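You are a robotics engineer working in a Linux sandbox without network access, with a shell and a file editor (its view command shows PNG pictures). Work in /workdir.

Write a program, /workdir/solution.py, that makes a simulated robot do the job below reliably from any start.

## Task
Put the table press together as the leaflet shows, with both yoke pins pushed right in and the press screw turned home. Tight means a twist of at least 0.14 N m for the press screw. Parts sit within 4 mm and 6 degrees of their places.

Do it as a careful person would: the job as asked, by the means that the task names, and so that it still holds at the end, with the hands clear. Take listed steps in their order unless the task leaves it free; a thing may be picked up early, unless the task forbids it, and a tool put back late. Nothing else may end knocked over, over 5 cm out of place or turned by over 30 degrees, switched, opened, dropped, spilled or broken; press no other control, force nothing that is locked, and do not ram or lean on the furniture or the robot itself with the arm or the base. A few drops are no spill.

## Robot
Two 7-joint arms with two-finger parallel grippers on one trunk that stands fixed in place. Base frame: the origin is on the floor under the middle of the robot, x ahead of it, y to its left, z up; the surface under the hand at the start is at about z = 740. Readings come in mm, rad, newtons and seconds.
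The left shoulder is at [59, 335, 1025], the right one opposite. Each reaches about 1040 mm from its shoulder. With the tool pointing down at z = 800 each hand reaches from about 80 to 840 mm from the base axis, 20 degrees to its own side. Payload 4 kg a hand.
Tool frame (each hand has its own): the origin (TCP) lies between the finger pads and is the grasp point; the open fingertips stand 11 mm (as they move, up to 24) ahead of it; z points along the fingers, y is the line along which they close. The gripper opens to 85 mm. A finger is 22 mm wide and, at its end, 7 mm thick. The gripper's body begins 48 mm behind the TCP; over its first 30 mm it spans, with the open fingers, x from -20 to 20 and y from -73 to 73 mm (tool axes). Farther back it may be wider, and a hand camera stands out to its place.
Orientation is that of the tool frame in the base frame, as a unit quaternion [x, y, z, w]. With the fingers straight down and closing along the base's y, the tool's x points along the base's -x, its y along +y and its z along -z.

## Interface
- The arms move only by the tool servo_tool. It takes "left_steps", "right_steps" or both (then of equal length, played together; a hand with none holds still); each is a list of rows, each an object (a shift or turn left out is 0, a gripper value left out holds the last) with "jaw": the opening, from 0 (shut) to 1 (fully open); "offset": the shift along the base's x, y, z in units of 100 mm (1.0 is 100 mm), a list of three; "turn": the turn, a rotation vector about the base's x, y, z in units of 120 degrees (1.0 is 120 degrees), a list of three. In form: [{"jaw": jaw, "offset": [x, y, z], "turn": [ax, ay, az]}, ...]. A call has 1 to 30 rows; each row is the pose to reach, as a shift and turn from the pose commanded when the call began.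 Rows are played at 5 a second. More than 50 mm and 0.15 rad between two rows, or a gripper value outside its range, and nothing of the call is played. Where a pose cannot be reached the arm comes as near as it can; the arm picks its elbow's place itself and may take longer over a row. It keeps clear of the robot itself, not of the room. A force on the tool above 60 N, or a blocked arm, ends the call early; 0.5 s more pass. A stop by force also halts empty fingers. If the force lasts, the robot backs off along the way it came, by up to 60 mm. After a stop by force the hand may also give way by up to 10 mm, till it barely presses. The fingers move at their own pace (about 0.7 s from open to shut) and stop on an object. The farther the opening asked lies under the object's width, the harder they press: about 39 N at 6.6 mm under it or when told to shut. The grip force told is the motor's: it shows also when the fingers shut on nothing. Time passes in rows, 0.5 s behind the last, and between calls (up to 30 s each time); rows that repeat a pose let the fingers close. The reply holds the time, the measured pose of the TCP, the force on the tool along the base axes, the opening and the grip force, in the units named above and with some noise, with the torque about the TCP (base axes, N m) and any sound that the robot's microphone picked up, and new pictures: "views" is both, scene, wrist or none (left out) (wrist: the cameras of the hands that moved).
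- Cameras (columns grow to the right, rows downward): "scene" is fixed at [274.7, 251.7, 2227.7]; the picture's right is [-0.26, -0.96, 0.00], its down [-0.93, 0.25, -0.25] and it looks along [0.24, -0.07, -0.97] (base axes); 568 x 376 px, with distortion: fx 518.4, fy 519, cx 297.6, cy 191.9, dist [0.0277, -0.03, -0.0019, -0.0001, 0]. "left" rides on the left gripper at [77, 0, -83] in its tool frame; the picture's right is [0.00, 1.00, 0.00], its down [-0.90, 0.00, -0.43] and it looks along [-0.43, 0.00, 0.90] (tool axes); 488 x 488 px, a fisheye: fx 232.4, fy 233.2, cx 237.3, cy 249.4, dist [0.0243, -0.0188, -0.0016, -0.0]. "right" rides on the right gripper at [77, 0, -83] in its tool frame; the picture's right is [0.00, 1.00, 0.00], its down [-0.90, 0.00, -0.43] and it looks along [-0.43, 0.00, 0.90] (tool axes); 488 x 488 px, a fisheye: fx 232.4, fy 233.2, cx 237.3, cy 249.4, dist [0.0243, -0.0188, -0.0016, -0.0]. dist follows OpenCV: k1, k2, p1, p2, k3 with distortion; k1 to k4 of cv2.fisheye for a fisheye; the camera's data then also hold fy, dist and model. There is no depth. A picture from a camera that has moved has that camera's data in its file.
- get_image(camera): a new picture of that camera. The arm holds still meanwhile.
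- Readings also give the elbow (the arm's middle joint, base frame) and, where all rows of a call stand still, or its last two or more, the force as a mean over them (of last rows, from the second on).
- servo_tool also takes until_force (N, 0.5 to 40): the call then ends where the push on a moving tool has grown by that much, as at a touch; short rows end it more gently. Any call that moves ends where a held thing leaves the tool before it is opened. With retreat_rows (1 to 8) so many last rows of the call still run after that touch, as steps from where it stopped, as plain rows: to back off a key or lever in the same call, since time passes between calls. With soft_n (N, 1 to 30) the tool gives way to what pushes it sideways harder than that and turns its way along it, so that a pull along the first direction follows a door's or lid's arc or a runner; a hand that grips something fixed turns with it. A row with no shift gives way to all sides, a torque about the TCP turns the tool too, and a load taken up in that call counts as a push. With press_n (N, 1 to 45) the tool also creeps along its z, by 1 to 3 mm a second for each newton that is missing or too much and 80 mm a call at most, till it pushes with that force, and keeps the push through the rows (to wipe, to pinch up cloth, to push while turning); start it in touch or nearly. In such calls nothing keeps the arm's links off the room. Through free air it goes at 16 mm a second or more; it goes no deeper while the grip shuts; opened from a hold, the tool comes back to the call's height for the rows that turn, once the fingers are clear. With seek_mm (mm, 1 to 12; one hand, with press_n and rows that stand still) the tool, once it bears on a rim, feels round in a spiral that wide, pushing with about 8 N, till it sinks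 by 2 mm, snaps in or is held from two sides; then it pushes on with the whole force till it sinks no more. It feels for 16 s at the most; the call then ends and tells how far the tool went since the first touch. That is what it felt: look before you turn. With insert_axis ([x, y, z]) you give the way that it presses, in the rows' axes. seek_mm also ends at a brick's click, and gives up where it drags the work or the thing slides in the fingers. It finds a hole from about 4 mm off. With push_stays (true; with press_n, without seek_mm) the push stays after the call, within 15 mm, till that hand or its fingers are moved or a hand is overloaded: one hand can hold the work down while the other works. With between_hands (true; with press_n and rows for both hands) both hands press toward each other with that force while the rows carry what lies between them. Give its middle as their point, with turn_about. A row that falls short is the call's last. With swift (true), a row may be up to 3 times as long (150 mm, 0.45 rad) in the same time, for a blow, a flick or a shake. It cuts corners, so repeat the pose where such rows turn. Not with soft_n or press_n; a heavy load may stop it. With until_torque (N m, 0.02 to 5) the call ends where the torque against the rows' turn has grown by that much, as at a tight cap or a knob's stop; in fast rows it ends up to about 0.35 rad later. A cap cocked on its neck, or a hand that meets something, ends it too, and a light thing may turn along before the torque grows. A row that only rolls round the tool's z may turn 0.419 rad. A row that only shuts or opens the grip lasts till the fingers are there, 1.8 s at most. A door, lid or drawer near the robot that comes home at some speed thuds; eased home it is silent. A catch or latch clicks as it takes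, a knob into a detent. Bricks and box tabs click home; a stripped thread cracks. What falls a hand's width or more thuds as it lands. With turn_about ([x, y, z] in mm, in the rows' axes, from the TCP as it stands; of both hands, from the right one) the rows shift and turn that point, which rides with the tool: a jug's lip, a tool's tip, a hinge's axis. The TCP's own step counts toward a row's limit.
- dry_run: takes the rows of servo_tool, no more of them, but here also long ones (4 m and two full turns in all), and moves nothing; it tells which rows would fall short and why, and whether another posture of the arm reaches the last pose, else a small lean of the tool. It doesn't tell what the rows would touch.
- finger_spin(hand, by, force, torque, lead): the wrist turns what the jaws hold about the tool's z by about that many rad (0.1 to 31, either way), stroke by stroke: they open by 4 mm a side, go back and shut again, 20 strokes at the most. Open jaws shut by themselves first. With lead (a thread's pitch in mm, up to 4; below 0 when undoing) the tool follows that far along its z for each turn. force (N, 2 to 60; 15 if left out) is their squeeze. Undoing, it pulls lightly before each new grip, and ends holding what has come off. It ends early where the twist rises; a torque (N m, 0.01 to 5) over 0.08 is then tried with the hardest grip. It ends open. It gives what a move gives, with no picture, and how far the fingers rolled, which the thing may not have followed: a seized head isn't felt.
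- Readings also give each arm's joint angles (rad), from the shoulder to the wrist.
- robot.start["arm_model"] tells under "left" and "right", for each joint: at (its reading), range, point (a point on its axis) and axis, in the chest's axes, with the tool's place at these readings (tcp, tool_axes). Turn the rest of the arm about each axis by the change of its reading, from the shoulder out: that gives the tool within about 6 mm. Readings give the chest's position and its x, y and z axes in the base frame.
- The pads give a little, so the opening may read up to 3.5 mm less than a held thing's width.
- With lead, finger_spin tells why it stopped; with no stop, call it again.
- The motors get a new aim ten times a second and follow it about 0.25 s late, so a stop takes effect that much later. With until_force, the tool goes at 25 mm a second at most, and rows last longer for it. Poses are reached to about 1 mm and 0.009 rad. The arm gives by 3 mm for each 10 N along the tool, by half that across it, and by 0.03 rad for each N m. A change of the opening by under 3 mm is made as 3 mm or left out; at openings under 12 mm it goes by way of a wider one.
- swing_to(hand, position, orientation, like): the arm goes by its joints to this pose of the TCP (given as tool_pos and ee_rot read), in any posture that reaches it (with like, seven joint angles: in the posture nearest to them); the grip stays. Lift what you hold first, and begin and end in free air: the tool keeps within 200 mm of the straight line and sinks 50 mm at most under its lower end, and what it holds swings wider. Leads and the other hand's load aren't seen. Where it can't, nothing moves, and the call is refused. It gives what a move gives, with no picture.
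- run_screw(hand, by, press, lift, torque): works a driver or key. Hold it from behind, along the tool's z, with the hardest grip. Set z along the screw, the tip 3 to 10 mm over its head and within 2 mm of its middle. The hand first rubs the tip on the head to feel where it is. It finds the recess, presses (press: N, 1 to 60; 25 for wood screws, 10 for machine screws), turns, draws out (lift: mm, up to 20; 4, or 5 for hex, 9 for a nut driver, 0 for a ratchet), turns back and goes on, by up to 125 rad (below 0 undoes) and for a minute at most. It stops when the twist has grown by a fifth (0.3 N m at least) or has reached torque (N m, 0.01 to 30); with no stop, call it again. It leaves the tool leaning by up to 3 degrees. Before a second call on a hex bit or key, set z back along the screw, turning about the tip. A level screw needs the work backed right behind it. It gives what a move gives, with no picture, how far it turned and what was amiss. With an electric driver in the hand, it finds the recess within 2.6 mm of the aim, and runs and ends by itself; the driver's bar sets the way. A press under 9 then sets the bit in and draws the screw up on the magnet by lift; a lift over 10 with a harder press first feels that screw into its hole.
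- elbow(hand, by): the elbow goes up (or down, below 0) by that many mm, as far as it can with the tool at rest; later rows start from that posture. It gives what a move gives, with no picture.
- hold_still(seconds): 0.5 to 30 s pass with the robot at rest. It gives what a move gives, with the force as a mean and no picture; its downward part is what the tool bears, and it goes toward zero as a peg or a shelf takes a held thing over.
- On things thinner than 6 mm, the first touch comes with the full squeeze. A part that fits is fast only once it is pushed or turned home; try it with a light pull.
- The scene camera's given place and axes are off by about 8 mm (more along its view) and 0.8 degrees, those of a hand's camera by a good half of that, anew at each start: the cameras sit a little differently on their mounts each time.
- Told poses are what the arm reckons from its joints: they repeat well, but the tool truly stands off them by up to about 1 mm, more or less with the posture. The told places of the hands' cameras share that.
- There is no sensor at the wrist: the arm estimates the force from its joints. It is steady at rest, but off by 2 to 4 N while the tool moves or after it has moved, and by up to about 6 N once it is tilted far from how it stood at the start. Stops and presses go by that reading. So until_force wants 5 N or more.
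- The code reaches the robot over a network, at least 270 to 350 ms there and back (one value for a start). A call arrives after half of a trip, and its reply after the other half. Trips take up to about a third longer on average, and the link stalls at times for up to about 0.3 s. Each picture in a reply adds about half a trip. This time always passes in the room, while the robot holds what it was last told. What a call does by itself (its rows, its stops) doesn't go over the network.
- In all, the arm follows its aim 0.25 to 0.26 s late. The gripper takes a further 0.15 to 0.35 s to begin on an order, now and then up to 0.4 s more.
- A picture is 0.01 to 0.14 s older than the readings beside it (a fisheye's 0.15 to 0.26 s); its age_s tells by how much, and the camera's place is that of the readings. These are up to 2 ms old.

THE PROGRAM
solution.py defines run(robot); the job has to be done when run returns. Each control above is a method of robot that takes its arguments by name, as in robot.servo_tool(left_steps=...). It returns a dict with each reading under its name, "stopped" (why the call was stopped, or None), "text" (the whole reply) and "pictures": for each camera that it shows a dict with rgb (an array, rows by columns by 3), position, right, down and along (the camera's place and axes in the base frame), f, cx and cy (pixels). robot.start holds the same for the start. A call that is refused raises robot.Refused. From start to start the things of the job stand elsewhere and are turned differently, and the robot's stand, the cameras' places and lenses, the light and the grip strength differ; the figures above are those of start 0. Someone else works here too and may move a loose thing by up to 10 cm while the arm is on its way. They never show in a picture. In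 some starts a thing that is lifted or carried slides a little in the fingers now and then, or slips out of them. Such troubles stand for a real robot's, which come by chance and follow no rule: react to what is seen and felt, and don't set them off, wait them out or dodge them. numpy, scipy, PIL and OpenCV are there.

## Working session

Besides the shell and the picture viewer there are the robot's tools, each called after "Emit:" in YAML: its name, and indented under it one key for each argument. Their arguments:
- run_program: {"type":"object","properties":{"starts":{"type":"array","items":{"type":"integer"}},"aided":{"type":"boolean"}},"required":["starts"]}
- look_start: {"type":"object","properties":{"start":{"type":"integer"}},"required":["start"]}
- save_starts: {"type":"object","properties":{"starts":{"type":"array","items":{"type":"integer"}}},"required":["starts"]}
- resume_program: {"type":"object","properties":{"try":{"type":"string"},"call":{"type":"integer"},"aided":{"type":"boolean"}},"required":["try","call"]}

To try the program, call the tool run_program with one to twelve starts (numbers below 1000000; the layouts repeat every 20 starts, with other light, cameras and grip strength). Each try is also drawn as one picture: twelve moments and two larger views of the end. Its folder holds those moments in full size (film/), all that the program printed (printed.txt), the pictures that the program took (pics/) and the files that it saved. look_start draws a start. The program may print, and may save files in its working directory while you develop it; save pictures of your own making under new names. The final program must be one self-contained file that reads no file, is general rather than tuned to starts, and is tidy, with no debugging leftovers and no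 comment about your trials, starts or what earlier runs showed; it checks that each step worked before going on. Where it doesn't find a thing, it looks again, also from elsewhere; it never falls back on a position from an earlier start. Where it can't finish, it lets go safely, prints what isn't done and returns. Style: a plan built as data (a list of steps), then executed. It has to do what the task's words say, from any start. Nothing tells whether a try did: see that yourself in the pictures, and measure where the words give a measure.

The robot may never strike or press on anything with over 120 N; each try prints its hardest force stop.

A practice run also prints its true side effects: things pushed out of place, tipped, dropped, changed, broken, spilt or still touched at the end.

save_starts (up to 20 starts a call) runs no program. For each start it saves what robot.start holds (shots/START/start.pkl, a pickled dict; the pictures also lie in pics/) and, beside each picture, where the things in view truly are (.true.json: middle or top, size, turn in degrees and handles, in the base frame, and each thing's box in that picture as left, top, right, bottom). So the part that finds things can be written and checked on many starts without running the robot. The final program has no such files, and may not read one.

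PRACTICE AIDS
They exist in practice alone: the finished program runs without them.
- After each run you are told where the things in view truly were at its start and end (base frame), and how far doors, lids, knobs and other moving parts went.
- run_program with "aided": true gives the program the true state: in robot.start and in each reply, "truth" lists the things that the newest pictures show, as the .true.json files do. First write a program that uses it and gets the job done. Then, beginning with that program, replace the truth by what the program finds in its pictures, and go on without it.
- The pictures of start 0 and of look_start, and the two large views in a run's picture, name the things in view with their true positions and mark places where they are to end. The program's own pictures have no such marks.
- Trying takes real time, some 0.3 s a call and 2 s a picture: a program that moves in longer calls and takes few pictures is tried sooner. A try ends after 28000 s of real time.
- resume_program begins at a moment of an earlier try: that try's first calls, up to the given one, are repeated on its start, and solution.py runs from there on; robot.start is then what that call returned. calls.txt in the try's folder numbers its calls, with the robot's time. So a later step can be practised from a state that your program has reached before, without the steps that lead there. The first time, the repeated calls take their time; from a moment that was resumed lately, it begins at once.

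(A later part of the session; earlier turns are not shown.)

```bash
cd /workdir && cat dev/build.sh && ls bak | tail -8 && diff -r bak/src_033 src
```

```text
#!/bin/bash
# build.sh [extra dev file | final]
cd /workdir; cat src/[0-9]*.py dev/devtools.py > dev/core.py
if [ "$1" = final ]; then cat src/[0-9]*.py | grep -v '# DEV$' > solution.py; else cat dev/core.py $1 > solution.py; fi
python3 -m py_compile solution.py
src_025
src_027
src_031
src_033
src_ctx10
src_ctx4
src_ctx5
src_ctx6
diff -r bak/src_033/60_parts.py src/60_parts.py
11a12
>     swivel: int = 20            # up to which angle the camera can tell how the part has turned between the fingers
18c19
< def holds(site, width, tilts, reaches, cost=0.0, play=7.0):
---
> def holds(site, width, tilts, reaches, cost=0.0, play=7.0, swivel=20):
21c22
<                  cost + 0.3 * abs(tilt) + 2 * (reaches[0] - reach), play) for tilt in tilts for reach in reaches]
---
>                  cost + 0.3 * abs(tilt) + 2 * (reaches[0] - reach), play, swivel) for tilt in tilts for reach in reaches]
397,399c398,400
<     """By the hub, from above or from the side."""
<     found = holds(shift(z=SCREW_LENGTH - 12) @ FINGERS_DOWN, 2 * HUB_RADIUS, range(-40, 41, 10), (14, 8), play=9)
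<     for camera, roll, height, play in itertools.product((Z, -Z), (0, -20, 20), (49, 46), (9, 5)):
---
>     """By the hub, from above or from the side. Seen from its tip, the screw looks alike however it leans."""
>     found = holds(shift(z=SCREW_LENGTH - 12) @ FINGERS_DOWN, 2 * HUB_RADIUS, range(-40, 41, 10), (14, 8), play=9, swivel=10)
>     for (camera, swivel), roll, height, play in itertools.product(((Z, 10), (-Z, 0)), (0, -20, 20), (49, 46), (9, 5)):
401c402
<                        cost=20 + abs(roll) + 3 * (49 - height) + 5 * (9 - play), play=play)
---
>                        cost=20 + abs(roll) + 3 * (49 - height) + 5 * (9 - play), play=play, swivel=swivel)
diff -r bak/src_033/80_fit.py src/80_fit.py
95,96c95,97
<     fits = []
<     for slide, swivel in itertools.product((0, 4, 8), sorted(range(-20, 21, 5), key=abs)) if doubt else [(0, 0)]:
---
>     fits, most = [], load.hold.swivel
>     spread = (2, 0.3, 1.5 if most else 0.4, 0.3, load.kind.swivel, 0.4)
>     for slide, swivel in itertools.product((0, 4, 8), sorted(range(-most, most + 1, 5), key=abs)) if doubt and most else [(0, 0)]:
98,99c99,100
<         fit = refit([view], load.kind, axes @ inverse(pads) @ load.held, (2, 0.3, 1.5, 0.3, load.kind.swivel, 0.4),
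<                     axes=axes, carried=True, reaches=(7, 4, 2.5, 1.5))
---
>         fit = refit([view], load.kind, axes @ inverse(pads) @ load.held, spread, axes=axes, carried=True,
>                     reaches=(7, 4, 2.5, 1.5))
diff -r bak/src_033/90_plan.py src/90_plan.py
25,26c25,26
< NUT = [Seat(upright(NUT_TOP - 22), spins(15), -Z, 22, hover=25, pitch=1.3, stretch=2.0, push=8,
<             buttons=[apply(upright(SCREW_TOP + THREAD_LENGTH), (0, 0, 0))])]
---
> NUT = [Seat(upright(NUT_TOP - 22), spins(15), -Z, 22, hover=25, pitch=1.6, stretch=1.3, push=8,
>             rounds=((7, 0.0), (19, 0.7), (31, 0.9)), buttons=[apply(upright(SCREW_TOP + THREAD_LENGTH), (0, 0, 0))])]
```

```bash
cd /workdir && dev/build.sh && cp -r src bak/src_035 && cp solution.py bak/solution_035dev.py && wc -l solution.py && cat src/90_plan.py
```

```text
2509 solution.py


# ---------------------------------------------------------------- the plan

def upright(height):
    return shift(z=height - FLOOR_TOP)


SLOT_DEPTH, PIN_HOLE = 21.6, TABLE + 46.0
STAVE_TOP = FLOOR_TOP - SLOT_DEPTH + STAVE_LENGTH
HOOP_TOP = STAVE_TOP + 3.3

SLOTS = [Seat(spin @ shift(y=SLOT_RADIUS) @ upright(STAVE_TOP), spins(180), -Z, SLOT_DEPTH, hover=90, pitch=1.4,
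              stretch=2.0, rounds=((13, None), (23, None), (19, 0.9)),
              buttons=[apply(spin @ upright(STAVE_TOP), SLOT_RADIUS * Y)]) for spin in spins(30)]
ON_STAVES = [Seat(upright(HOOP_TOP), spins(30), -Z, 16, hover=30, pitch=3.0,
                  buttons=[apply(upright(HOOP_TOP), side * HOOP_MIDDLE * Y) for side in (1, -1)])]
ON_FLOOR = [Seat(HERE, spins(15), -Z, HOOP_TOP - FLOOR_TOP, hover=25, pitch=2.5, buttons=[PLATE_HEIGHT * Z])]
SOCKETS = [Seat(upright(NUT_TOP), spins(180), -Z, SOCKET_TOP + YOKE_HEIGHT - NUT_TOP, hover=25, pitch=1.8, push=12,
                buttons=[apply(upright(NUT_TOP), 30 * Y)])]
PIN_HOLES = [Seat(upright(PIN_HOLE) @ frame((-SOCKET_HALF[0], side * SOCKET_Y, 0), Z, X), spins(10), X, PIN_LENGTH,
                  hover=20, pitch=1.3, push=15, rounds=((7, 0.35), (19, 0.7), (19, 0.9)),
                  buttons=[apply(upright(PIN_HOLE - 4), (-SOCKET_HALF[0] - HANDLE_LENGTH, side * SOCKET_Y, 0))])
             for side in (1, -1)]
NUT = [Seat(upright(NUT_TOP - 22), spins(15), -Z, 22, hover=25, pitch=1.6, stretch=1.3, push=8,
            rounds=((7, 0.0), (19, 0.7), (31, 0.9)), buttons=[apply(upright(SCREW_TOP + THREAD_LENGTH), (0, 0, 0))])]


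@dataclass
class Step:
    name: str
    action: Callable
    arguments: tuple = ()
    tries: int = 7


PLAN = [
    Step("find the base", find_base, tries=2),
    Step("look over the table", survey, tries=2),
    *[Step(f"stand stave {n} in a slot", fit_part, (STAVE, SLOTS)) for n in range(1, 13)],
    Step("put the hoop over the staves", fit_part, (HOOP, ON_STAVES)),
    Step("put the pressing plate inside", fit_part, (PLATE, ON_FLOOR)),
    Step("stand the yoke in its sockets", fit_part, (YOKE, SOCKETS)),
    *[Step(f"push pin {n} right in", fit_part, (PIN, PIN_HOLES)) for n in (1, 2)],
    Step("look closely at the press screw", look_for_screw, tries=3),
    Step("put the press screw into the nut", fit_part, (SCREW, NUT)),
    Step("turn the press screw home", turn_home, tries=3),
]


def free_hands(bench):
    """Sets down what a hand still holds, or notes where it was lost."""
    for hand in bench.hands:
        try:
            if hand.load and hand.opening > hand.load.width - 5:
                put_down(bench, hand, hand.load.origin)
        except (Failed, bench.robot.Refused) as trouble:
            print(f"freeing the {hand.name} hand: {trouble}")
        if hand.load:
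            load, hand.load = hand.load, None
            trace("SLIP", load.kind.name, where(hand.pose), "from", load.origin.middle)  # DEV
            bench.leads += [apply(hand.pose @ load.held, load.kind.middle), bench.base[:3, 3]]
            hand.set_opening(load.hold.opening)


def carry_out(bench, step):
    for _ in range(step.tries):
        try:
            trace("STEP", step.name, round(bench.busy.reply["t"]), "call", CALLS[0]); checkpoint(bench, step)  # DEV
            step.action(bench, *step.arguments)
            return True
        except (Failed, bench.robot.Refused) as trouble:
            print(f"{step.name}: {trouble}")
            trace("TROUBLE", step.name, trouble)  # DEV
            free_hands(bench)
    return False


def run(robot):
    bench = Bench(robot)
    done = sum(1 for _ in itertools.takewhile(lambda step: carry_out(bench, step), PLAN))
    for hand in bench.hands:
        try:
            bench.park(hand)
        except (Failed, robot.Refused) as trouble:
            print(f"parking the {hand.name} hand: {trouble}")
    print("not done: " + "; ".join(step.name for step in PLAN[done:]) if PLAN[done:] else "the press is assembled")
```

Emit:
run_program:
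  starts: [152,163,164,166,167,168,171,172,175,176,183,192]

```text
start 152: the program ran to its end; ended at 1466 s after 584 calls; force stops 0; side effects: none; picture: runs/035_start152/film.png
truly, at the start (base frame, mm): oak stave middle [471.0, 295.0, 796.0], turned -76.0 degrees; oak stave middle [511.0, 305.0, 796.0], turned -76.0 degrees; oak stave middle [552.0, 316.0, 796.0], turned -76.0 degrees; oak stave middle [593.0, 326.0, 796.0], turned -76.0 degrees; oak stave middle [633.0, 336.0, 796.0], turned -76.0 degrees; oak stave middle [674.0, 347.0, 796.0], turned -76.0 degrees; oak stave middle [467.0, -135.0, 796.0], turned -84.0 degrees; oak stave middle [509.0, -131.0, 796.0], turned -84.0 degrees; oak stave middle [551.0, -126.0, 796.0], turned -84.0 degrees; oak stave middle [593.0, -122.0, 796.0], turned -84.0 degrees; oak stave middle [635.0, -118.0, 796.0], turned -84.0 degrees; oak stave middle [676.0, -114.0, 796.0], turned -84.0 degrees; yoke pin middle [555.0, -232.0, 758.0], turned -100.0 degrees; yoke pin middle [547.0, -276.0, 758.0], turned -100.0 degrees; top hoop middle [506.0, 542.0, 749.0], turned -118.0 degrees; pressing plate middle [724.0, 478.0, 787.0], turned 18.0 degrees
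truly, at the end (base frame, mm): oak stave middle [645.0, 102.0, 835.0], turned -60.0 degrees; oak stave middle [622.0, 126.0, 835.0], turned -30.0 degrees; oak stave middle [590.0, 134.0, 835.0], turned 0.0 degrees; oak stave middle [622.0, 15.0, 835.0], turned 30.0 degrees; oak stave middle [654.0, 70.0, 835.0], turned 90.0 degrees; oak stave middle [558.0, 126.0, 835.0], turned -150.0 degrees; oak stave middle [558.0, 15.0, 835.0], turned -30.0 degrees; oak stave middle [590.0, 6.0, 835.0], turned 0.0 degrees; oak stave middle [645.0, 38.0, 835.0], turned -120.0 degrees; yoke pin middle [573.0, 186.0, 786.0], turned -91.0 degrees; yoke pin middle [573.0, -46.0, 786.0], turned -90.0 degrees; top hoop middle [590.0, 70.0, 879.0], turned -89.0 degrees; pressing plate middle [591.0, 71.0, 854.0], turned -69.0 degrees; press yoke middle [590.0, 70.0, 858.0], turned 90.0 degrees; press screw middle [590.0, 70.0, 942.0], turned -174.0 degrees; yoke stand middle [597.0, -400.0, 755.0], turned -14.0 degrees
the press is assembled

start 163: the program ran to its end; ended at 1380 s after 580 calls; force stops 0; side effects: none; picture: runs/035_start163/film.png
truly, at the start (base frame, mm): oak stave middle [540.0, 389.0, 796.0], turned -99.0 degrees; oak stave middle [582.0, 383.0, 796.0], turned -99.0 degrees; oak stave middle [623.0, 376.0, 796.0], turned -99.0 degrees; oak stave middle [665.0, 369.0, 796.0], turned -99.0 degrees; oak stave middle [706.0, 363.0, 796.0], turned -99.0 degrees; oak stave middle [747.0, 356.0, 796.0], turned -99.0 degrees; oak stave middle [479.0, 1.0, 796.0], turned -101.0 degrees; oak stave middle [520.0, -8.0, 796.0], turned -101.0 degrees; oak stave middle [561.0, -16.0, 796.0], turned -101.0 degrees; oak stave middle [603.0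, -24.0, 796.0], turned -101.0 degrees; oak stave middle [644.0, -32.0, 796.0], turned -101.0 degrees; oak stave middle [685.0, -40.0, 796.0], turned -101.0 degrees; yoke pin middle [540.0, -126.0, 758.0], turned -87.0 degrees; yoke pin middle [542.0, -170.0, 758.0], turned -87.0 degrees; top hoop middle [562.0, 552.0, 749.0], turned -60.0 degrees; pressing plate middle [762.0, 649.0, 787.0], turned 22.0 degrees
truly, at the end (base frame, mm): oak stave middle [526.0, 170.0, 835.0], turned -90.0 degrees; oak stave middle [654.0, 170.0, 835.0], turned 90.0 degrees; oak stave middle [535.0, 202.0, 835.0], turned -121.0 degrees; oak stave middle [590.0, 234.0, 835.0], turned 0.0 degrees; oak stave middle [645.0, 138.0, 835.0], turned 60.0 degrees; oak stave middle [590.0, 106.0, 835.0], turned 0.0 degrees; oak stave middle [535.0, 138.0, 835.0], turned -60.0 degrees; oak stave middle [622.0, 226.0, 835.0], turned -30.0 degrees; oak stave middle [558.0, 226.0, 835.0], turned 30.0 degrees; oak stave middle [558.0, 115.0, 835.0], turned 150.0 degrees; yoke pin middle [573.0, 286.0, 786.0], turned -89.0 degrees; yoke pin middle [573.0, 55.0, 786.0], turned -90.0 degrees; top hoop middle [590.0, 170.0, 879.0], turned -91.0 degrees; pressing plate middle [592.0, 170.0, 854.0], turned -68.0 degrees; press yoke middle [590.0, 170.0, 858.0], turned 90.0 degrees; press screw middle [590.0, 170.0, 942.0], turned 180.0 degrees
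the press is assembled

start 164: the program ran to its end; ended at 1289 s after 535 calls; force stops 0; side effects: none; picture: runs/035_start164/film.png
truly, at the start (base frame, mm): oak stave middle [437.0, 416.0, 796.0], turned -94.0 degrees; oak stave middle [479.0, 413.0, 796.0], turned -94.0 degrees; oak stave middle [521.0, 410.0, 796.0], turned -94.0 degrees; oak stave middle [562.0, 407.0, 796.0], turned -94.0 degrees; oak stave middle [604.0, 404.0, 796.0], turned -94.0 degrees; oak stave middle [646.0, 401.0, 796.0], turned -94.0 degrees; oak stave middle [380.0, -11.0, 796.0], turned -80.0 degrees; oak stave middle [422.0, -4.0, 796.0], turned -80.0 degrees; oak stave middle [463.0, 4.0, 796.0], turned -80.0 degrees; oak stave middle [504.0, 11.0, 796.0], turned -80.0 degrees; oak stave middle [546.0, 19.0, 796.0], turned -80.0 degrees; oak stave middle [587.0, 26.0, 796.0], turned -80.0 degrees; yoke pin middle [459.0, -87.0, 758.0], turned -82.0 degrees; yoke pin middle [465.0, -131.0, 758.0], turned -82.0 degrees; top hoop middle [408.0, 618.0, 749.0], turned -153.0 degrees; pressing plate middle [608.0, 540.0, 787.0], turned -109.0 degrees
truly, at the end (base frame, mm): oak stave middle [458.0, 276.0, 835.0], turned -150.0 degrees; oak stave middle [545.0, 188.0, 835.0], turned 60.0 degrees; oak stave middle [545.0, 252.0, 835.0], turned -60.0 degrees; oak stave middle [554.0, 220.0, 835.0], turned 90.0 degrees; oak stave middle [490.0, 156.0, 835.0], turned 0.0 degrees; oak stave middle [434.0, 188.0, 835.0], turned -60.0 degrees; oak stave middle [426.0, 220.0, 835.0], turned -90.0 degrees; oak stave middle [434.0, 252.0, 835.0], turned -120.0 degrees; oak stave middle [490.0, 284.0, 835.0], turned 0.0 degrees; yoke pin middle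 [472.0, 104.0, 786.0], turned -91.0 degrees; yoke pin middle [472.0, 336.0, 786.0], turned -89.0 degrees; top hoop middle [490.0, 220.0, 879.0], turned -92.0 degrees; pressing plate middle [490.0, 221.0, 854.0], turned -110.0 degrees; press yoke middle [490.0, 220.0, 858.0], turned 90.0 degrees; press screw middle [490.0, 220.0, 942.0], turned 163.0 degrees; slotted block middle [541.0, 409.0, 752.0], turned -94.0 degrees
the press is assembled

start 166: the program ran to its end; ended at 1390 s after 568 calls; force stops 0; side effects: none; picture: runs/035_start166/film.png
truly, at the start (base frame, mm): oak stave middle [413.0, 464.0, 796.0], turned -100.0 degrees; oak stave middle [455.0, 457.0, 796.0], turned -100.0 degrees; oak stave middle [496.0, 450.0, 796.0], turned -100.0 degrees; oak stave middle [538.0, 442.0, 796.0], turned -100.0 degrees; oak stave middle [579.0, 435.0, 796.0], turned -100.0 degrees; oak stave middle [620.0, 427.0, 796.0], turned -100.0 degrees; oak stave middle [423.0, 3.0, 796.0], turned -87.0 degrees; oak stave middle [465.0, 5.0, 796.0], turned -87.0 degrees; oak stave middle [507.0, 7.0, 796.0], turned -87.0 degrees; oak stave middle [549.0, 9.0, 796.0], turned -87.0 degrees; oak stave middle [591.0, 11.0, 796.0], turned -87.0 degrees; oak stave middle [633.0, 14.0, 796.0], turned -87.0 degrees; yoke pin middle [467.0, -92.0, 758.0], turned -110.0 degrees; yoke pin middle [451.0, -133.0, 758.0], turned -110.0 degrees; top hoop middle [440.0, 671.0, 749.0], turned 130.0 degrees; pressing plate middle [662.0, 258.0, 787.0], turned 76.0 degrees
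truly, at the end (base frame, mm): oak stave middle [545.0, 252.0, 835.0], turned -59.0 degrees; oak stave middle [490.0, 156.0, 835.0], turned 0.0 degrees; oak stave middle [545.0, 188.0, 835.0], turned 60.0 degrees; oak stave middle [522.0, 164.0, 835.0], turned 30.0 degrees; oak stave middle [427.0, 220.0, 835.0], turned -90.0 degrees; oak stave middle [554.0, 220.0, 835.0], turned 90.0 degrees; oak stave middle [435.0, 252.0, 835.0], turned -120.0 degrees; yoke pin middle [473.0, 105.0, 786.0], turned -90.0 degrees; yoke pin middle [473.0, 336.0, 786.0], turned -89.0 degrees; top hoop middle [492.0, 219.0, 879.0], turned -80.0 degrees; pressing plate middle [491.0, 219.0, 854.0], turned -15.0 degrees; press yoke middle [490.0, 220.0, 859.0], turned 90.0 degrees; press screw middle [490.0, 220.0, 942.0], turned -58.0 degrees; slotted block middle [517.0, 446.0, 752.0], turned -100.0 degrees
the press is assembled

start 167: the program ran to its end; ended at 1308 s after 539 calls; force stops 0; side effects: none; picture: runs/035_start167/film.png
truly, at the start (base frame, mm): oak stave middle [505.0, 386.0, 796.0], turned -94.0 degrees; oak stave middle [547.0, 384.0, 796.0], turned -94.0 degrees; oak stave middle [589.0, 381.0, 796.0], turned -94.0 degrees; oak stave middle [631.0, 378.0, 796.0], turned -94.0 degrees; oak stave middle [673.0, 375.0, 796.0], turned -94.0 degrees; oak stave middle [715.0, 373.0, 796.0], turned -94.0 degrees; oak stave middle [470.0, -51.0, 796.0], turned -91.0 degrees; oak stave middle [512.0, -52.0, 796.0], turned -91.0 degrees; oak stave middle [553.0, -53.0, 796.0], turned -91.0 degrees; oak stave middle [595.0, -54.0, 796.0], turned -91.0 degrees; oak stave middle [637.0, -55.0, 796.0], turned -91.0 degrees; oak stave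 middle [679.0, -56.0, 796.0], turned -91.0 degrees; yoke pin middle [535.0, -147.0, 758.0], turned -117.0 degrees; yoke pin middle [515.0, -187.0, 758.0], turned -117.0 degrees; top hoop middle [572.0, 554.0, 749.0], turned 122.0 degrees; pressing plate middle [762.0, 564.0, 787.0], turned -104.0 degrees
truly, at the end (base frame, mm): oak stave middle [558.0, 225.0, 835.0], turned -149.0 degrees; oak stave middle [645.0, 138.0, 835.0], turned 60.0 degrees; oak stave middle [622.0, 115.0, 835.0], turned 30.0 degrees; oak stave middle [590.0, 106.0, 835.0], turned 0.0 degrees; oak stave middle [654.0, 170.0, 835.0], turned 90.0 degrees; oak stave middle [622.0, 225.0, 835.0], turned -31.0 degrees; oak stave middle [645.0, 202.0, 835.0], turned -60.0 degrees; oak stave middle [590.0, 234.0, 835.0], turned 0.0 degrees; oak stave middle [535.0, 202.0, 835.0], turned -119.0 degrees; oak stave middle [526.0, 170.0, 835.0], turned -91.0 degrees; yoke pin middle [572.0, 54.0, 786.0], turned -90.0 degrees; yoke pin middle [573.0, 286.0, 786.0], turned -90.0 degrees; top hoop middle [592.0, 170.0, 879.0], turned 121.0 degrees; pressing plate middle [591.0, 169.0, 854.0], turned 61.0 degrees; press yoke middle [590.0, 170.0, 858.0], turned 90.0 degrees; press screw middle [590.0, 170.0, 942.0], turned -151.0 degrees
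the press is assembled

start 168: the program ran to its end; ended at 1409 s after 587 calls; force stops 0; side effects: none; picture: runs/035_start168/film.png
truly, at the start (base frame, mm): oak stave middle [422.0, 277.0, 796.0], turned -91.0 degrees; oak stave middle [464.0, 276.0, 796.0], turned -91.0 degrees; oak stave middle [506.0, 276.0, 796.0], turned -91.0 degrees; oak stave middle [548.0, 275.0, 796.0], turned -91.0 degrees; oak stave middle [590.0, 274.0, 796.0], turned -91.0 degrees; oak stave middle [632.0, 274.0, 796.0], turned -91.0 degrees; oak stave middle [452.0, -170.0, 796.0], turned -92.0 degrees; oak stave middle [494.0, -172.0, 796.0], turned -92.0 degrees; oak stave middle [536.0, -173.0, 796.0], turned -92.0 degrees; oak stave middle [578.0, -175.0, 796.0], turned -92.0 degrees; oak stave middle [620.0, -177.0, 796.0], turned -92.0 degrees; oak stave middle [662.0, -179.0, 796.0], turned -92.0 degrees; yoke pin middle [463.0, -259.0, 758.0], turned -112.0 degrees; yoke pin middle [446.0, -300.0, 758.0], turned -112.0 degrees; top hoop middle [442.0, 445.0, 749.0], turned 101.0 degrees; pressing plate middle [651.0, 476.0, 787.0], turned 54.0 degrees
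truly, at the end (base frame, mm): oak stave middle [596.0, 52.0, 835.0], turned -59.0 degrees; oak stave middle [572.0, -36.0, 835.0], turned -150.0 degrees; oak stave middle [596.0, -12.0, 835.0], turned -120.0 degrees; oak stave middle [604.0, 20.0, 835.0], turned -90.0 degrees; oak stave middle [540.0, -44.0, 835.0], turned 0.0 degrees; oak stave middle [476.0, 20.0, 835.0], turned 90.0 degrees; oak stave middle [508.0, -35.0, 835.0], turned -30.0 degrees; oak stave middle [508.0, 75.0, 835.0], turned 30.0 degrees; oak stave middle [485.0, -12.0, 835.0], turned -60.0 degrees; oak stave middle [485.0, 52.0, 835.0], turned 60.0 degrees; oak stave middle [540.0, 84.0, 835.0], turned 179.0 degrees; yoke pin middle [523.0, 136.0, 786.0], turned -89.0 degrees; yoke pin middle [522.0, -97.0, 786.0], turned -88.0 degrees; top hoop middle [540.0, 19.0, 879.0], turned -110.0 degrees; pressing plate middle [542.0, 19.0, 854.0], turned -36.0 degrees; press yoke middle [540.0, 20.0, 858.0], turned 90.0 degrees
the press is assembled

start 171: the program ran to its end; ended at 1308 s after 543 calls; force stops 0; side effects: none; picture: runs/035_start171/film.png
truly, at the start (base frame, mm): oak stave middle [392.0, 360.0, 796.0], turned -88.0 degrees; oak stave middle [434.0, 362.0, 796.0], turned -88.0 degrees; oak stave middle [476.0, 364.0, 796.0], turned -88.0 degrees; oak stave middle [518.0, 365.0, 796.0], turned -88.0 degrees; oak stave middle [560.0, 367.0, 796.0], turned -88.0 degrees; oak stave middle [602.0, 368.0, 796.0], turned -88.0 degrees; oak stave middle [375.0, -33.0, 796.0], turned -89.0 degrees; oak stave middle [417.0, -32.0, 796.0], turned -89.0 degrees; oak stave middle [459.0, -31.0, 796.0], turned -89.0 degrees; oak stave middle [501.0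, -30.0, 796.0], turned -89.0 degrees; oak stave middle [543.0, -29.0, 796.0], turned -89.0 degrees; oak stave middle [585.0, -28.0, 796.0], turned -89.0 degrees; yoke pin middle [478.0, -119.0, 758.0], turned -103.0 degrees; yoke pin middle [468.0, -161.0, 758.0], turned -103.0 degrees; top hoop middle [435.0, 551.0, 749.0], turned -73.0 degrees; pressing plate middle [621.0, 537.0, 787.0], turned 158.0 degrees
truly, at the end (base frame, mm): oak stave middle [554.0, 170.0, 835.0], turned 90.0 degrees; oak stave middle [545.0, 202.0, 835.0], turned -60.0 degrees; oak stave middle [545.0, 138.0, 835.0], turned 60.0 degrees; oak stave middle [490.0, 234.0, 835.0], turned 0.0 degrees; oak stave middle [490.0, 106.0, 835.0], turned 180.0 degrees; oak stave middle [522.0, 115.0, 835.0], turned -150.0 degrees; oak stave middle [435.0, 138.0, 835.0], turned 120.0 degrees; yoke pin middle [473.0, 286.0, 786.0], turned -90.0 degrees; yoke pin middle [473.0, 55.0, 786.0], turned -90.0 degrees; top hoop middle [490.0, 170.0, 879.0], turned 17.0 degrees; pressing plate middle [489.0, 169.0, 854.0], turned 158.0 degrees; press yoke middle [490.0, 170.0, 858.0], turned 90.0 degrees; press screw middle [490.0, 170.0, 942.0], turned -66.0 degrees; slotted block middle [496.0, 364.0, 752.0], turned -88.0 degrees
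the press is assembled

start 172: the program ran to its end; ended at 1516 s after 600 calls; force stops 0; side effects: none; picture: runs/035_start172/film.png
truly, at the start (base frame, mm): oak stave middle [471.0, 295.0, 796.0], turned -76.0 degrees; oak stave middle [511.0, 305.0, 796.0], turned -76.0 degrees; oak stave middle [552.0, 315.0, 796.0], turned -76.0 degrees; oak stave middle [593.0, 326.0, 796.0], turned -76.0 degrees; oak stave middle [634.0, 336.0, 796.0], turned -76.0 degrees; oak stave middle [674.0, 346.0, 796.0], turned -76.0 degrees; oak stave middle [467.0, -135.0, 796.0], turned -84.0 degrees; oak stave middle [509.0, -131.0, 796.0], turned -84.0 degrees; oak stave middle [551.0, -127.0, 796.0], turned -84.0 degrees; oak stave middle [593.0, -122.0, 796.0], turned -84.0 degrees; oak stave middle [634.0, -118.0, 796.0], turned -84.0 degrees; oak stave middle [676.0, -114.0, 796.0], turned -84.0 degrees; yoke pin middle [555.0, -233.0, 758.0], turned -100.0 degrees; yoke pin middle [547.0, -276.0, 758.0], turned -100.0 degrees; top hoop middle [506.0, 541.0, 749.0], turned -118.0 degrees; pressing plate middle [724.0, 478.0, 787.0], turned 18.0 degrees
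truly, at the end (base frame, mm): oak stave middle [558.0, 125.0, 835.0], turned 30.0 degrees; oak stave middle [654.0, 70.0, 835.0], turned 90.0 degrees; oak stave middle [622.0, 15.0, 835.0], turned 30.0 degrees; oak stave middle [622.0, 126.0, 835.0], turned -30.0 degrees; oak stave middle [645.0, 38.0, 835.0], turned 60.0 degrees; oak stave middle [590.0, 134.0, 835.0], turned 0.0 degrees; oak stave middle [590.0, 6.0, 835.0], turned 0.0 degrees; oak stave middle [645.0, 102.0, 835.0], turned -60.0 degrees; oak stave middle [534.0, 102.0, 835.0], turned 60.0 degrees; oak stave middle [558.0, 15.0, 835.0], turned -30.0 degrees; oak stave middle [526.0, 70.0, 835.0], turned 91.0 degrees; yoke pin middle [572.0, -45.0, 786.0], turned -91.0 degrees; yoke pin middle [573.0, 186.0, 786.0], turned -91.0 degrees; top hoop middle [591.0, 70.0, 879.0], turned -118.0 degrees; pressing plate middle [591.0, 70.0, 854.0], turned -71.0 degrees; press yoke middle [590.0, 70.0, 858.0], turned 90.0 degrees
the press is assembled

start 175: the program ran to its end; ended at 1320 s after 544 calls; force stops 0; side effects: none; picture: runs/035_start175/film.png
truly, at the start (base frame, mm): oak stave middle [422.0, 358.0, 796.0], turned -80.0 degrees; oak stave middle [464.0, 365.0, 796.0], turned -80.0 degrees; oak stave middle [505.0, 372.0, 796.0], turned -80.0 degrees; oak stave middle [546.0, 379.0, 796.0], turned -80.0 degrees; oak stave middle [588.0, 386.0, 796.0], turned -80.0 degrees; oak stave middle [629.0, 393.0, 796.0], turned -80.0 degrees; oak stave middle [419.0, -67.0, 796.0], turned -92.0 degrees; oak stave middle [461.0, -69.0, 796.0], turned -92.0 degrees; oak stave middle [503.0, -70.0, 796.0], turned -92.0 degrees; oak stave middle [545.0, -72.0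, 796.0], turned -92.0 degrees; oak stave middle [587.0, -73.0, 796.0], turned -92.0 degrees; oak stave middle [629.0, -75.0, 796.0], turned -92.0 degrees; yoke pin middle [500.0, -178.0, 758.0], turned -59.0 degrees; yoke pin middle [523.0, -215.0, 758.0], turned -59.0 degrees; top hoop middle [639.0, 581.0, 749.0], turned -35.0 degrees; pressing plate middle [715.0, 115.0, 787.0], turned 157.0 degrees
truly, at the end (base frame, mm): oak stave middle [595.0, 152.0, 835.0], turned -60.0 degrees; oak stave middle [604.0, 120.0, 835.0], turned 90.0 degrees; oak stave middle [595.0, 88.0, 835.0], turned 60.0 degrees; oak stave middle [540.0, 184.0, 835.0], turned 1.0 degrees; oak stave middle [476.0, 120.0, 835.0], turned -90.0 degrees; oak stave middle [540.0, 56.0, 835.0], turned 180.0 degrees; oak stave middle [484.0, 88.0, 835.0], turned 120.0 degrees; oak stave middle [485.0, 152.0, 835.0], turned -121.0 degrees; yoke pin middle [522.0, 237.0, 786.0], turned -91.0 degrees; yoke pin middle [523.0, 4.0, 786.0], turned -89.0 degrees; top hoop middle [541.0, 119.0, 879.0], turned 55.0 degrees; pressing plate middle [540.0, 118.0, 854.0], turned 67.0 degrees; press yoke middle [540.0, 120.0, 858.0], turned 90.0 degrees; press screw middle [540.0, 120.0, 942.0], turned -171.0 degrees; slotted block middle [525.0, 376.0, 752.0], turned -80.0 degrees
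the press is assembled

start 176: the program ran to its end; ended at 3585 s after 1188 calls; force stops 0; side effects: none; picture: runs/035_start176/film.png
truly, at the start (base frame, mm): oak stave middle [372.0, 328.0, 796.0], turned -95.0 degrees; oak stave middle [414.0, 325.0, 796.0], turned -95.0 degrees; oak stave middle [455.0, 321.0, 796.0], turned -95.0 degrees; oak stave middle [497.0, 318.0, 796.0], turned -95.0 degrees; oak stave middle [539.0, 314.0, 796.0], turned -95.0 degrees; oak stave middle [581.0, 311.0, 796.0], turned -95.0 degrees; oak stave middle [451.0, -95.0, 796.0], turned -70.0 degrees; oak stave middle [490.0, -80.0, 796.0], turned -70.0 degrees; oak stave middle [529.0, -66.0, 796.0], turned -70.0 degrees; oak stave middle [569.0, -51.0, 796.0], turned -70.0 degrees; oak stave middle [608.0, -37.0, 796.0], turned -70.0 degrees; oak stave middle [648.0, -23.0, 796.0], turned -70.0 degrees; yoke pin middle [444.0, -177.0, 758.0], turned -107.0 degrees; yoke pin middle [431.0, -219.0, 758.0], turned -107.0 degrees; top hoop middle [453.0, 580.0, 749.0], turned 9.0 degrees; pressing plate middle [626.0, 450.0, 787.0], turned -104.0 degrees
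truly, at the end (base frame, mm): oak stave middle [522.0, 64.0, 835.0], turned -150.0 degrees; oak stave middle [522.0, 176.0, 835.0], turned -30.0 degrees; oak stave middle [546.0, 152.0, 835.0], turned -60.0 degrees; oak stave middle [490.0, 56.0, 835.0], turned 0.0 degrees; oak stave middle [545.0, 88.0, 835.0], turned 60.0 degrees; oak stave middle [490.0, 184.0, 835.0], turned 0.0 degrees; oak stave middle [458.0, 65.0, 835.0], turned -30.0 degrees; oak stave middle [458.0, 176.0, 835.0], turned 30.0 degrees; oak stave middle [426.0, 120.0, 835.0], turned 91.0 degrees; oak stave middle [435.0, 88.0, 835.0], turned -60.0 degrees; oak stave middle [435.0, 152.0, 835.0], turned 60.0 degrees; oak stave middle [554.0, 120.0, 835.0], turned 90.0 degrees; yoke pin middle [466.0, -11.0, 784.0], turned -80.0 degrees; top hoop middle [490.0, 120.0, 879.0], turned 9.0 degrees; pressing plate middle [490.0, 120.0, 854.0], turned 163.0 degrees; press yoke middle [490.0, 120.0, 858.0], turned 90.0 degrees
push pin 1 right in: the pin is felt 9.5 mm off its place
push pin 1 right in: the pin is stuck
push pin 1 right in: the pin is stuck
push pin 1 right in: the pin is stuck
push pin 1 right in: the pin does not go into its place
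push pin 2 right in: the pin is not where it was
push pin 2 right in: the pin is not where it was
push pin 2 right in: the fingers missed the pin: they stood 84.8 mm apart
push pin 2 right in: the fingers missed the pin: they stood 0.0 mm apart
push pin 2 right in: the fingers missed the pin: they stood 0.0 mm apart
push pin 2 right in: no hand can get at the pin
push pin 2 right in: the pin is not felt where it was seen
not done: push pin 2 right in; look closely at the press screw; put the press screw into the nut; turn the press screw home

start 183: the program ran to its end; ended at 1323 s after 540 calls; force stops 0; side effects: none; picture: runs/035_start183/film.png
truly, at the start (base frame, mm): oak stave middle [540.0, 389.0, 796.0], turned -99.0 degrees; oak stave middle [582.0, 383.0, 796.0], turned -99.0 degrees; oak stave middle [623.0, 376.0, 796.0], turned -99.0 degrees; oak stave middle [665.0, 369.0, 796.0], turned -99.0 degrees; oak stave middle [706.0, 363.0, 796.0], turned -99.0 degrees; oak stave middle [747.0, 356.0, 796.0], turned -99.0 degrees; oak stave middle [479.0, 1.0, 796.0], turned -101.0 degrees; oak stave middle [520.0, -8.0, 796.0], turned -101.0 degrees; oak stave middle [561.0, -16.0, 796.0], turned -101.0 degrees; oak stave middle [603.0, -24.0, 796.0], turned -101.0 degrees; oak stave middle [644.0, -32.0, 796.0], turned -101.0 degrees; oak stave middle [685.0, -40.0, 796.0], turned -101.0 degrees; yoke pin middle [540.0, -126.0, 758.0], turned -87.0 degrees; yoke pin middle [542.0, -170.0, 758.0], turned -87.0 degrees; top hoop middle [562.0, 552.0, 749.0], turned -60.0 degrees; pressing plate middle [762.0, 649.0, 787.0], turned 22.0 degrees
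truly, at the end (base frame, mm): oak stave middle [622.0, 225.0, 835.0], turned -30.0 degrees; oak stave middle [534.0, 138.0, 835.0], turned -60.0 degrees; oak stave middle [645.0, 202.0, 835.0], turned -60.0 degrees; oak stave middle [622.0, 115.0, 835.0], turned 30.0 degrees; oak stave middle [654.0, 170.0, 835.0], turned 90.0 degrees; oak stave middle [590.0, 106.0, 835.0], turned 180.0 degrees; oak stave middle [590.0, 234.0, 835.0], turned 0.0 degrees; oak stave middle [645.0, 138.0, 835.0], turned 60.0 degrees; oak stave middle [534.0, 202.0, 835.0], turned -120.0 degrees; oak stave middle [526.0, 170.0, 835.0], turned -90.0 degrees; yoke pin middle [573.0, 54.0, 786.0], turned -90.0 degrees; yoke pin middle [573.0, 286.0, 786.0], turned -92.0 degrees; top hoop middle [590.0, 171.0, 879.0], turned -61.0 degrees; pressing plate middle [590.0, 170.0, 854.0], turned -115.0 degrees; press yoke middle [590.0, 170.0, 858.0], turned 90.0 degrees; press screw middle [590.0, 170.0, 942.0], turned 177.0 degrees
put the pressing plate inside: the pressing plate is not where it was
the press is assembled

start 192: the program ran to its end; ended at 1483 s after 571 calls; force stops 0; side effects: none; picture: runs/035_start192/film.png
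truly, at the start (base frame, mm): oak stave middle [471.0, 295.0, 796.0], turned -76.0 degrees; oak stave middle [511.0, 305.0, 796.0], turned -76.0 degrees; oak stave middle [552.0, 316.0, 796.0], turned -76.0 degrees; oak stave middle [593.0, 326.0, 796.0], turned -76.0 degrees; oak stave middle [633.0, 336.0, 796.0], turned -76.0 degrees; oak stave middle [674.0, 347.0, 796.0], turned -76.0 degrees; oak stave middle [467.0, -135.0, 796.0], turned -84.0 degrees; oak stave middle [509.0, -131.0, 796.0], turned -84.0 degrees; oak stave middle [551.0, -126.0, 796.0], turned -84.0 degrees; oak stave middle [593.0, -122.0, 796.0], turned -84.0 degrees; oak stave middle [635.0, -118.0, 796.0], turned -84.0 degrees; oak stave middle [676.0, -114.0, 796.0], turned -84.0 degrees; yoke pin middle [555.0, -232.0, 758.0], turned -100.0 degrees; yoke pin middle [547.0, -276.0, 758.0], turned -100.0 degrees; top hoop middle [506.0, 542.0, 749.0], turned -118.0 degrees; pressing plate middle [724.0, 478.0, 787.0], turned 18.0 degrees
truly, at the end (base frame, mm): oak stave middle [622.0, 126.0, 835.0], turned -30.0 degrees; oak stave middle [558.0, 126.0, 835.0], turned -150.0 degrees; oak stave middle [654.0, 70.0, 835.0], turned 89.0 degrees; oak stave middle [646.0, 102.0, 835.0], turned -60.0 degrees; oak stave middle [622.0, 15.0, 835.0], turned 30.0 degrees; oak stave middle [590.0, 134.0, 835.0], turned 0.0 degrees; oak stave middle [558.0, 15.0, 835.0], turned -30.0 degrees; oak stave middle [535.0, 38.0, 835.0], turned 120.0 degrees; oak stave middle [590.0, 7.0, 835.0], turned 0.0 degrees; oak stave middle [526.0, 70.0, 835.0], turned 89.0 degrees; oak stave middle [645.0, 38.0, 835.0], turned 61.0 degrees; oak stave middle [535.0, 102.0, 835.0], turned 60.0 degrees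; yoke pin middle [573.0, -46.0, 786.0], turned -91.0 degrees; yoke pin middle [573.0, 186.0, 786.0], turned -91.0 degrees; top hoop middle [591.0, 70.0, 879.0], turned -27.0 degrees; pressing plate middle [590.0, 71.0, 854.0], turned -70.0 degrees
the press is assembled
```

```bash
cd /workdir && grep -n "STEP push pin 1" runs/035_start176/printed.txt | head; awk '/STEP stand the yoke/{f=1} f' runs/035_start176/printed.txt | cut -c1-260 | head -150
```

```text
(no output)
```

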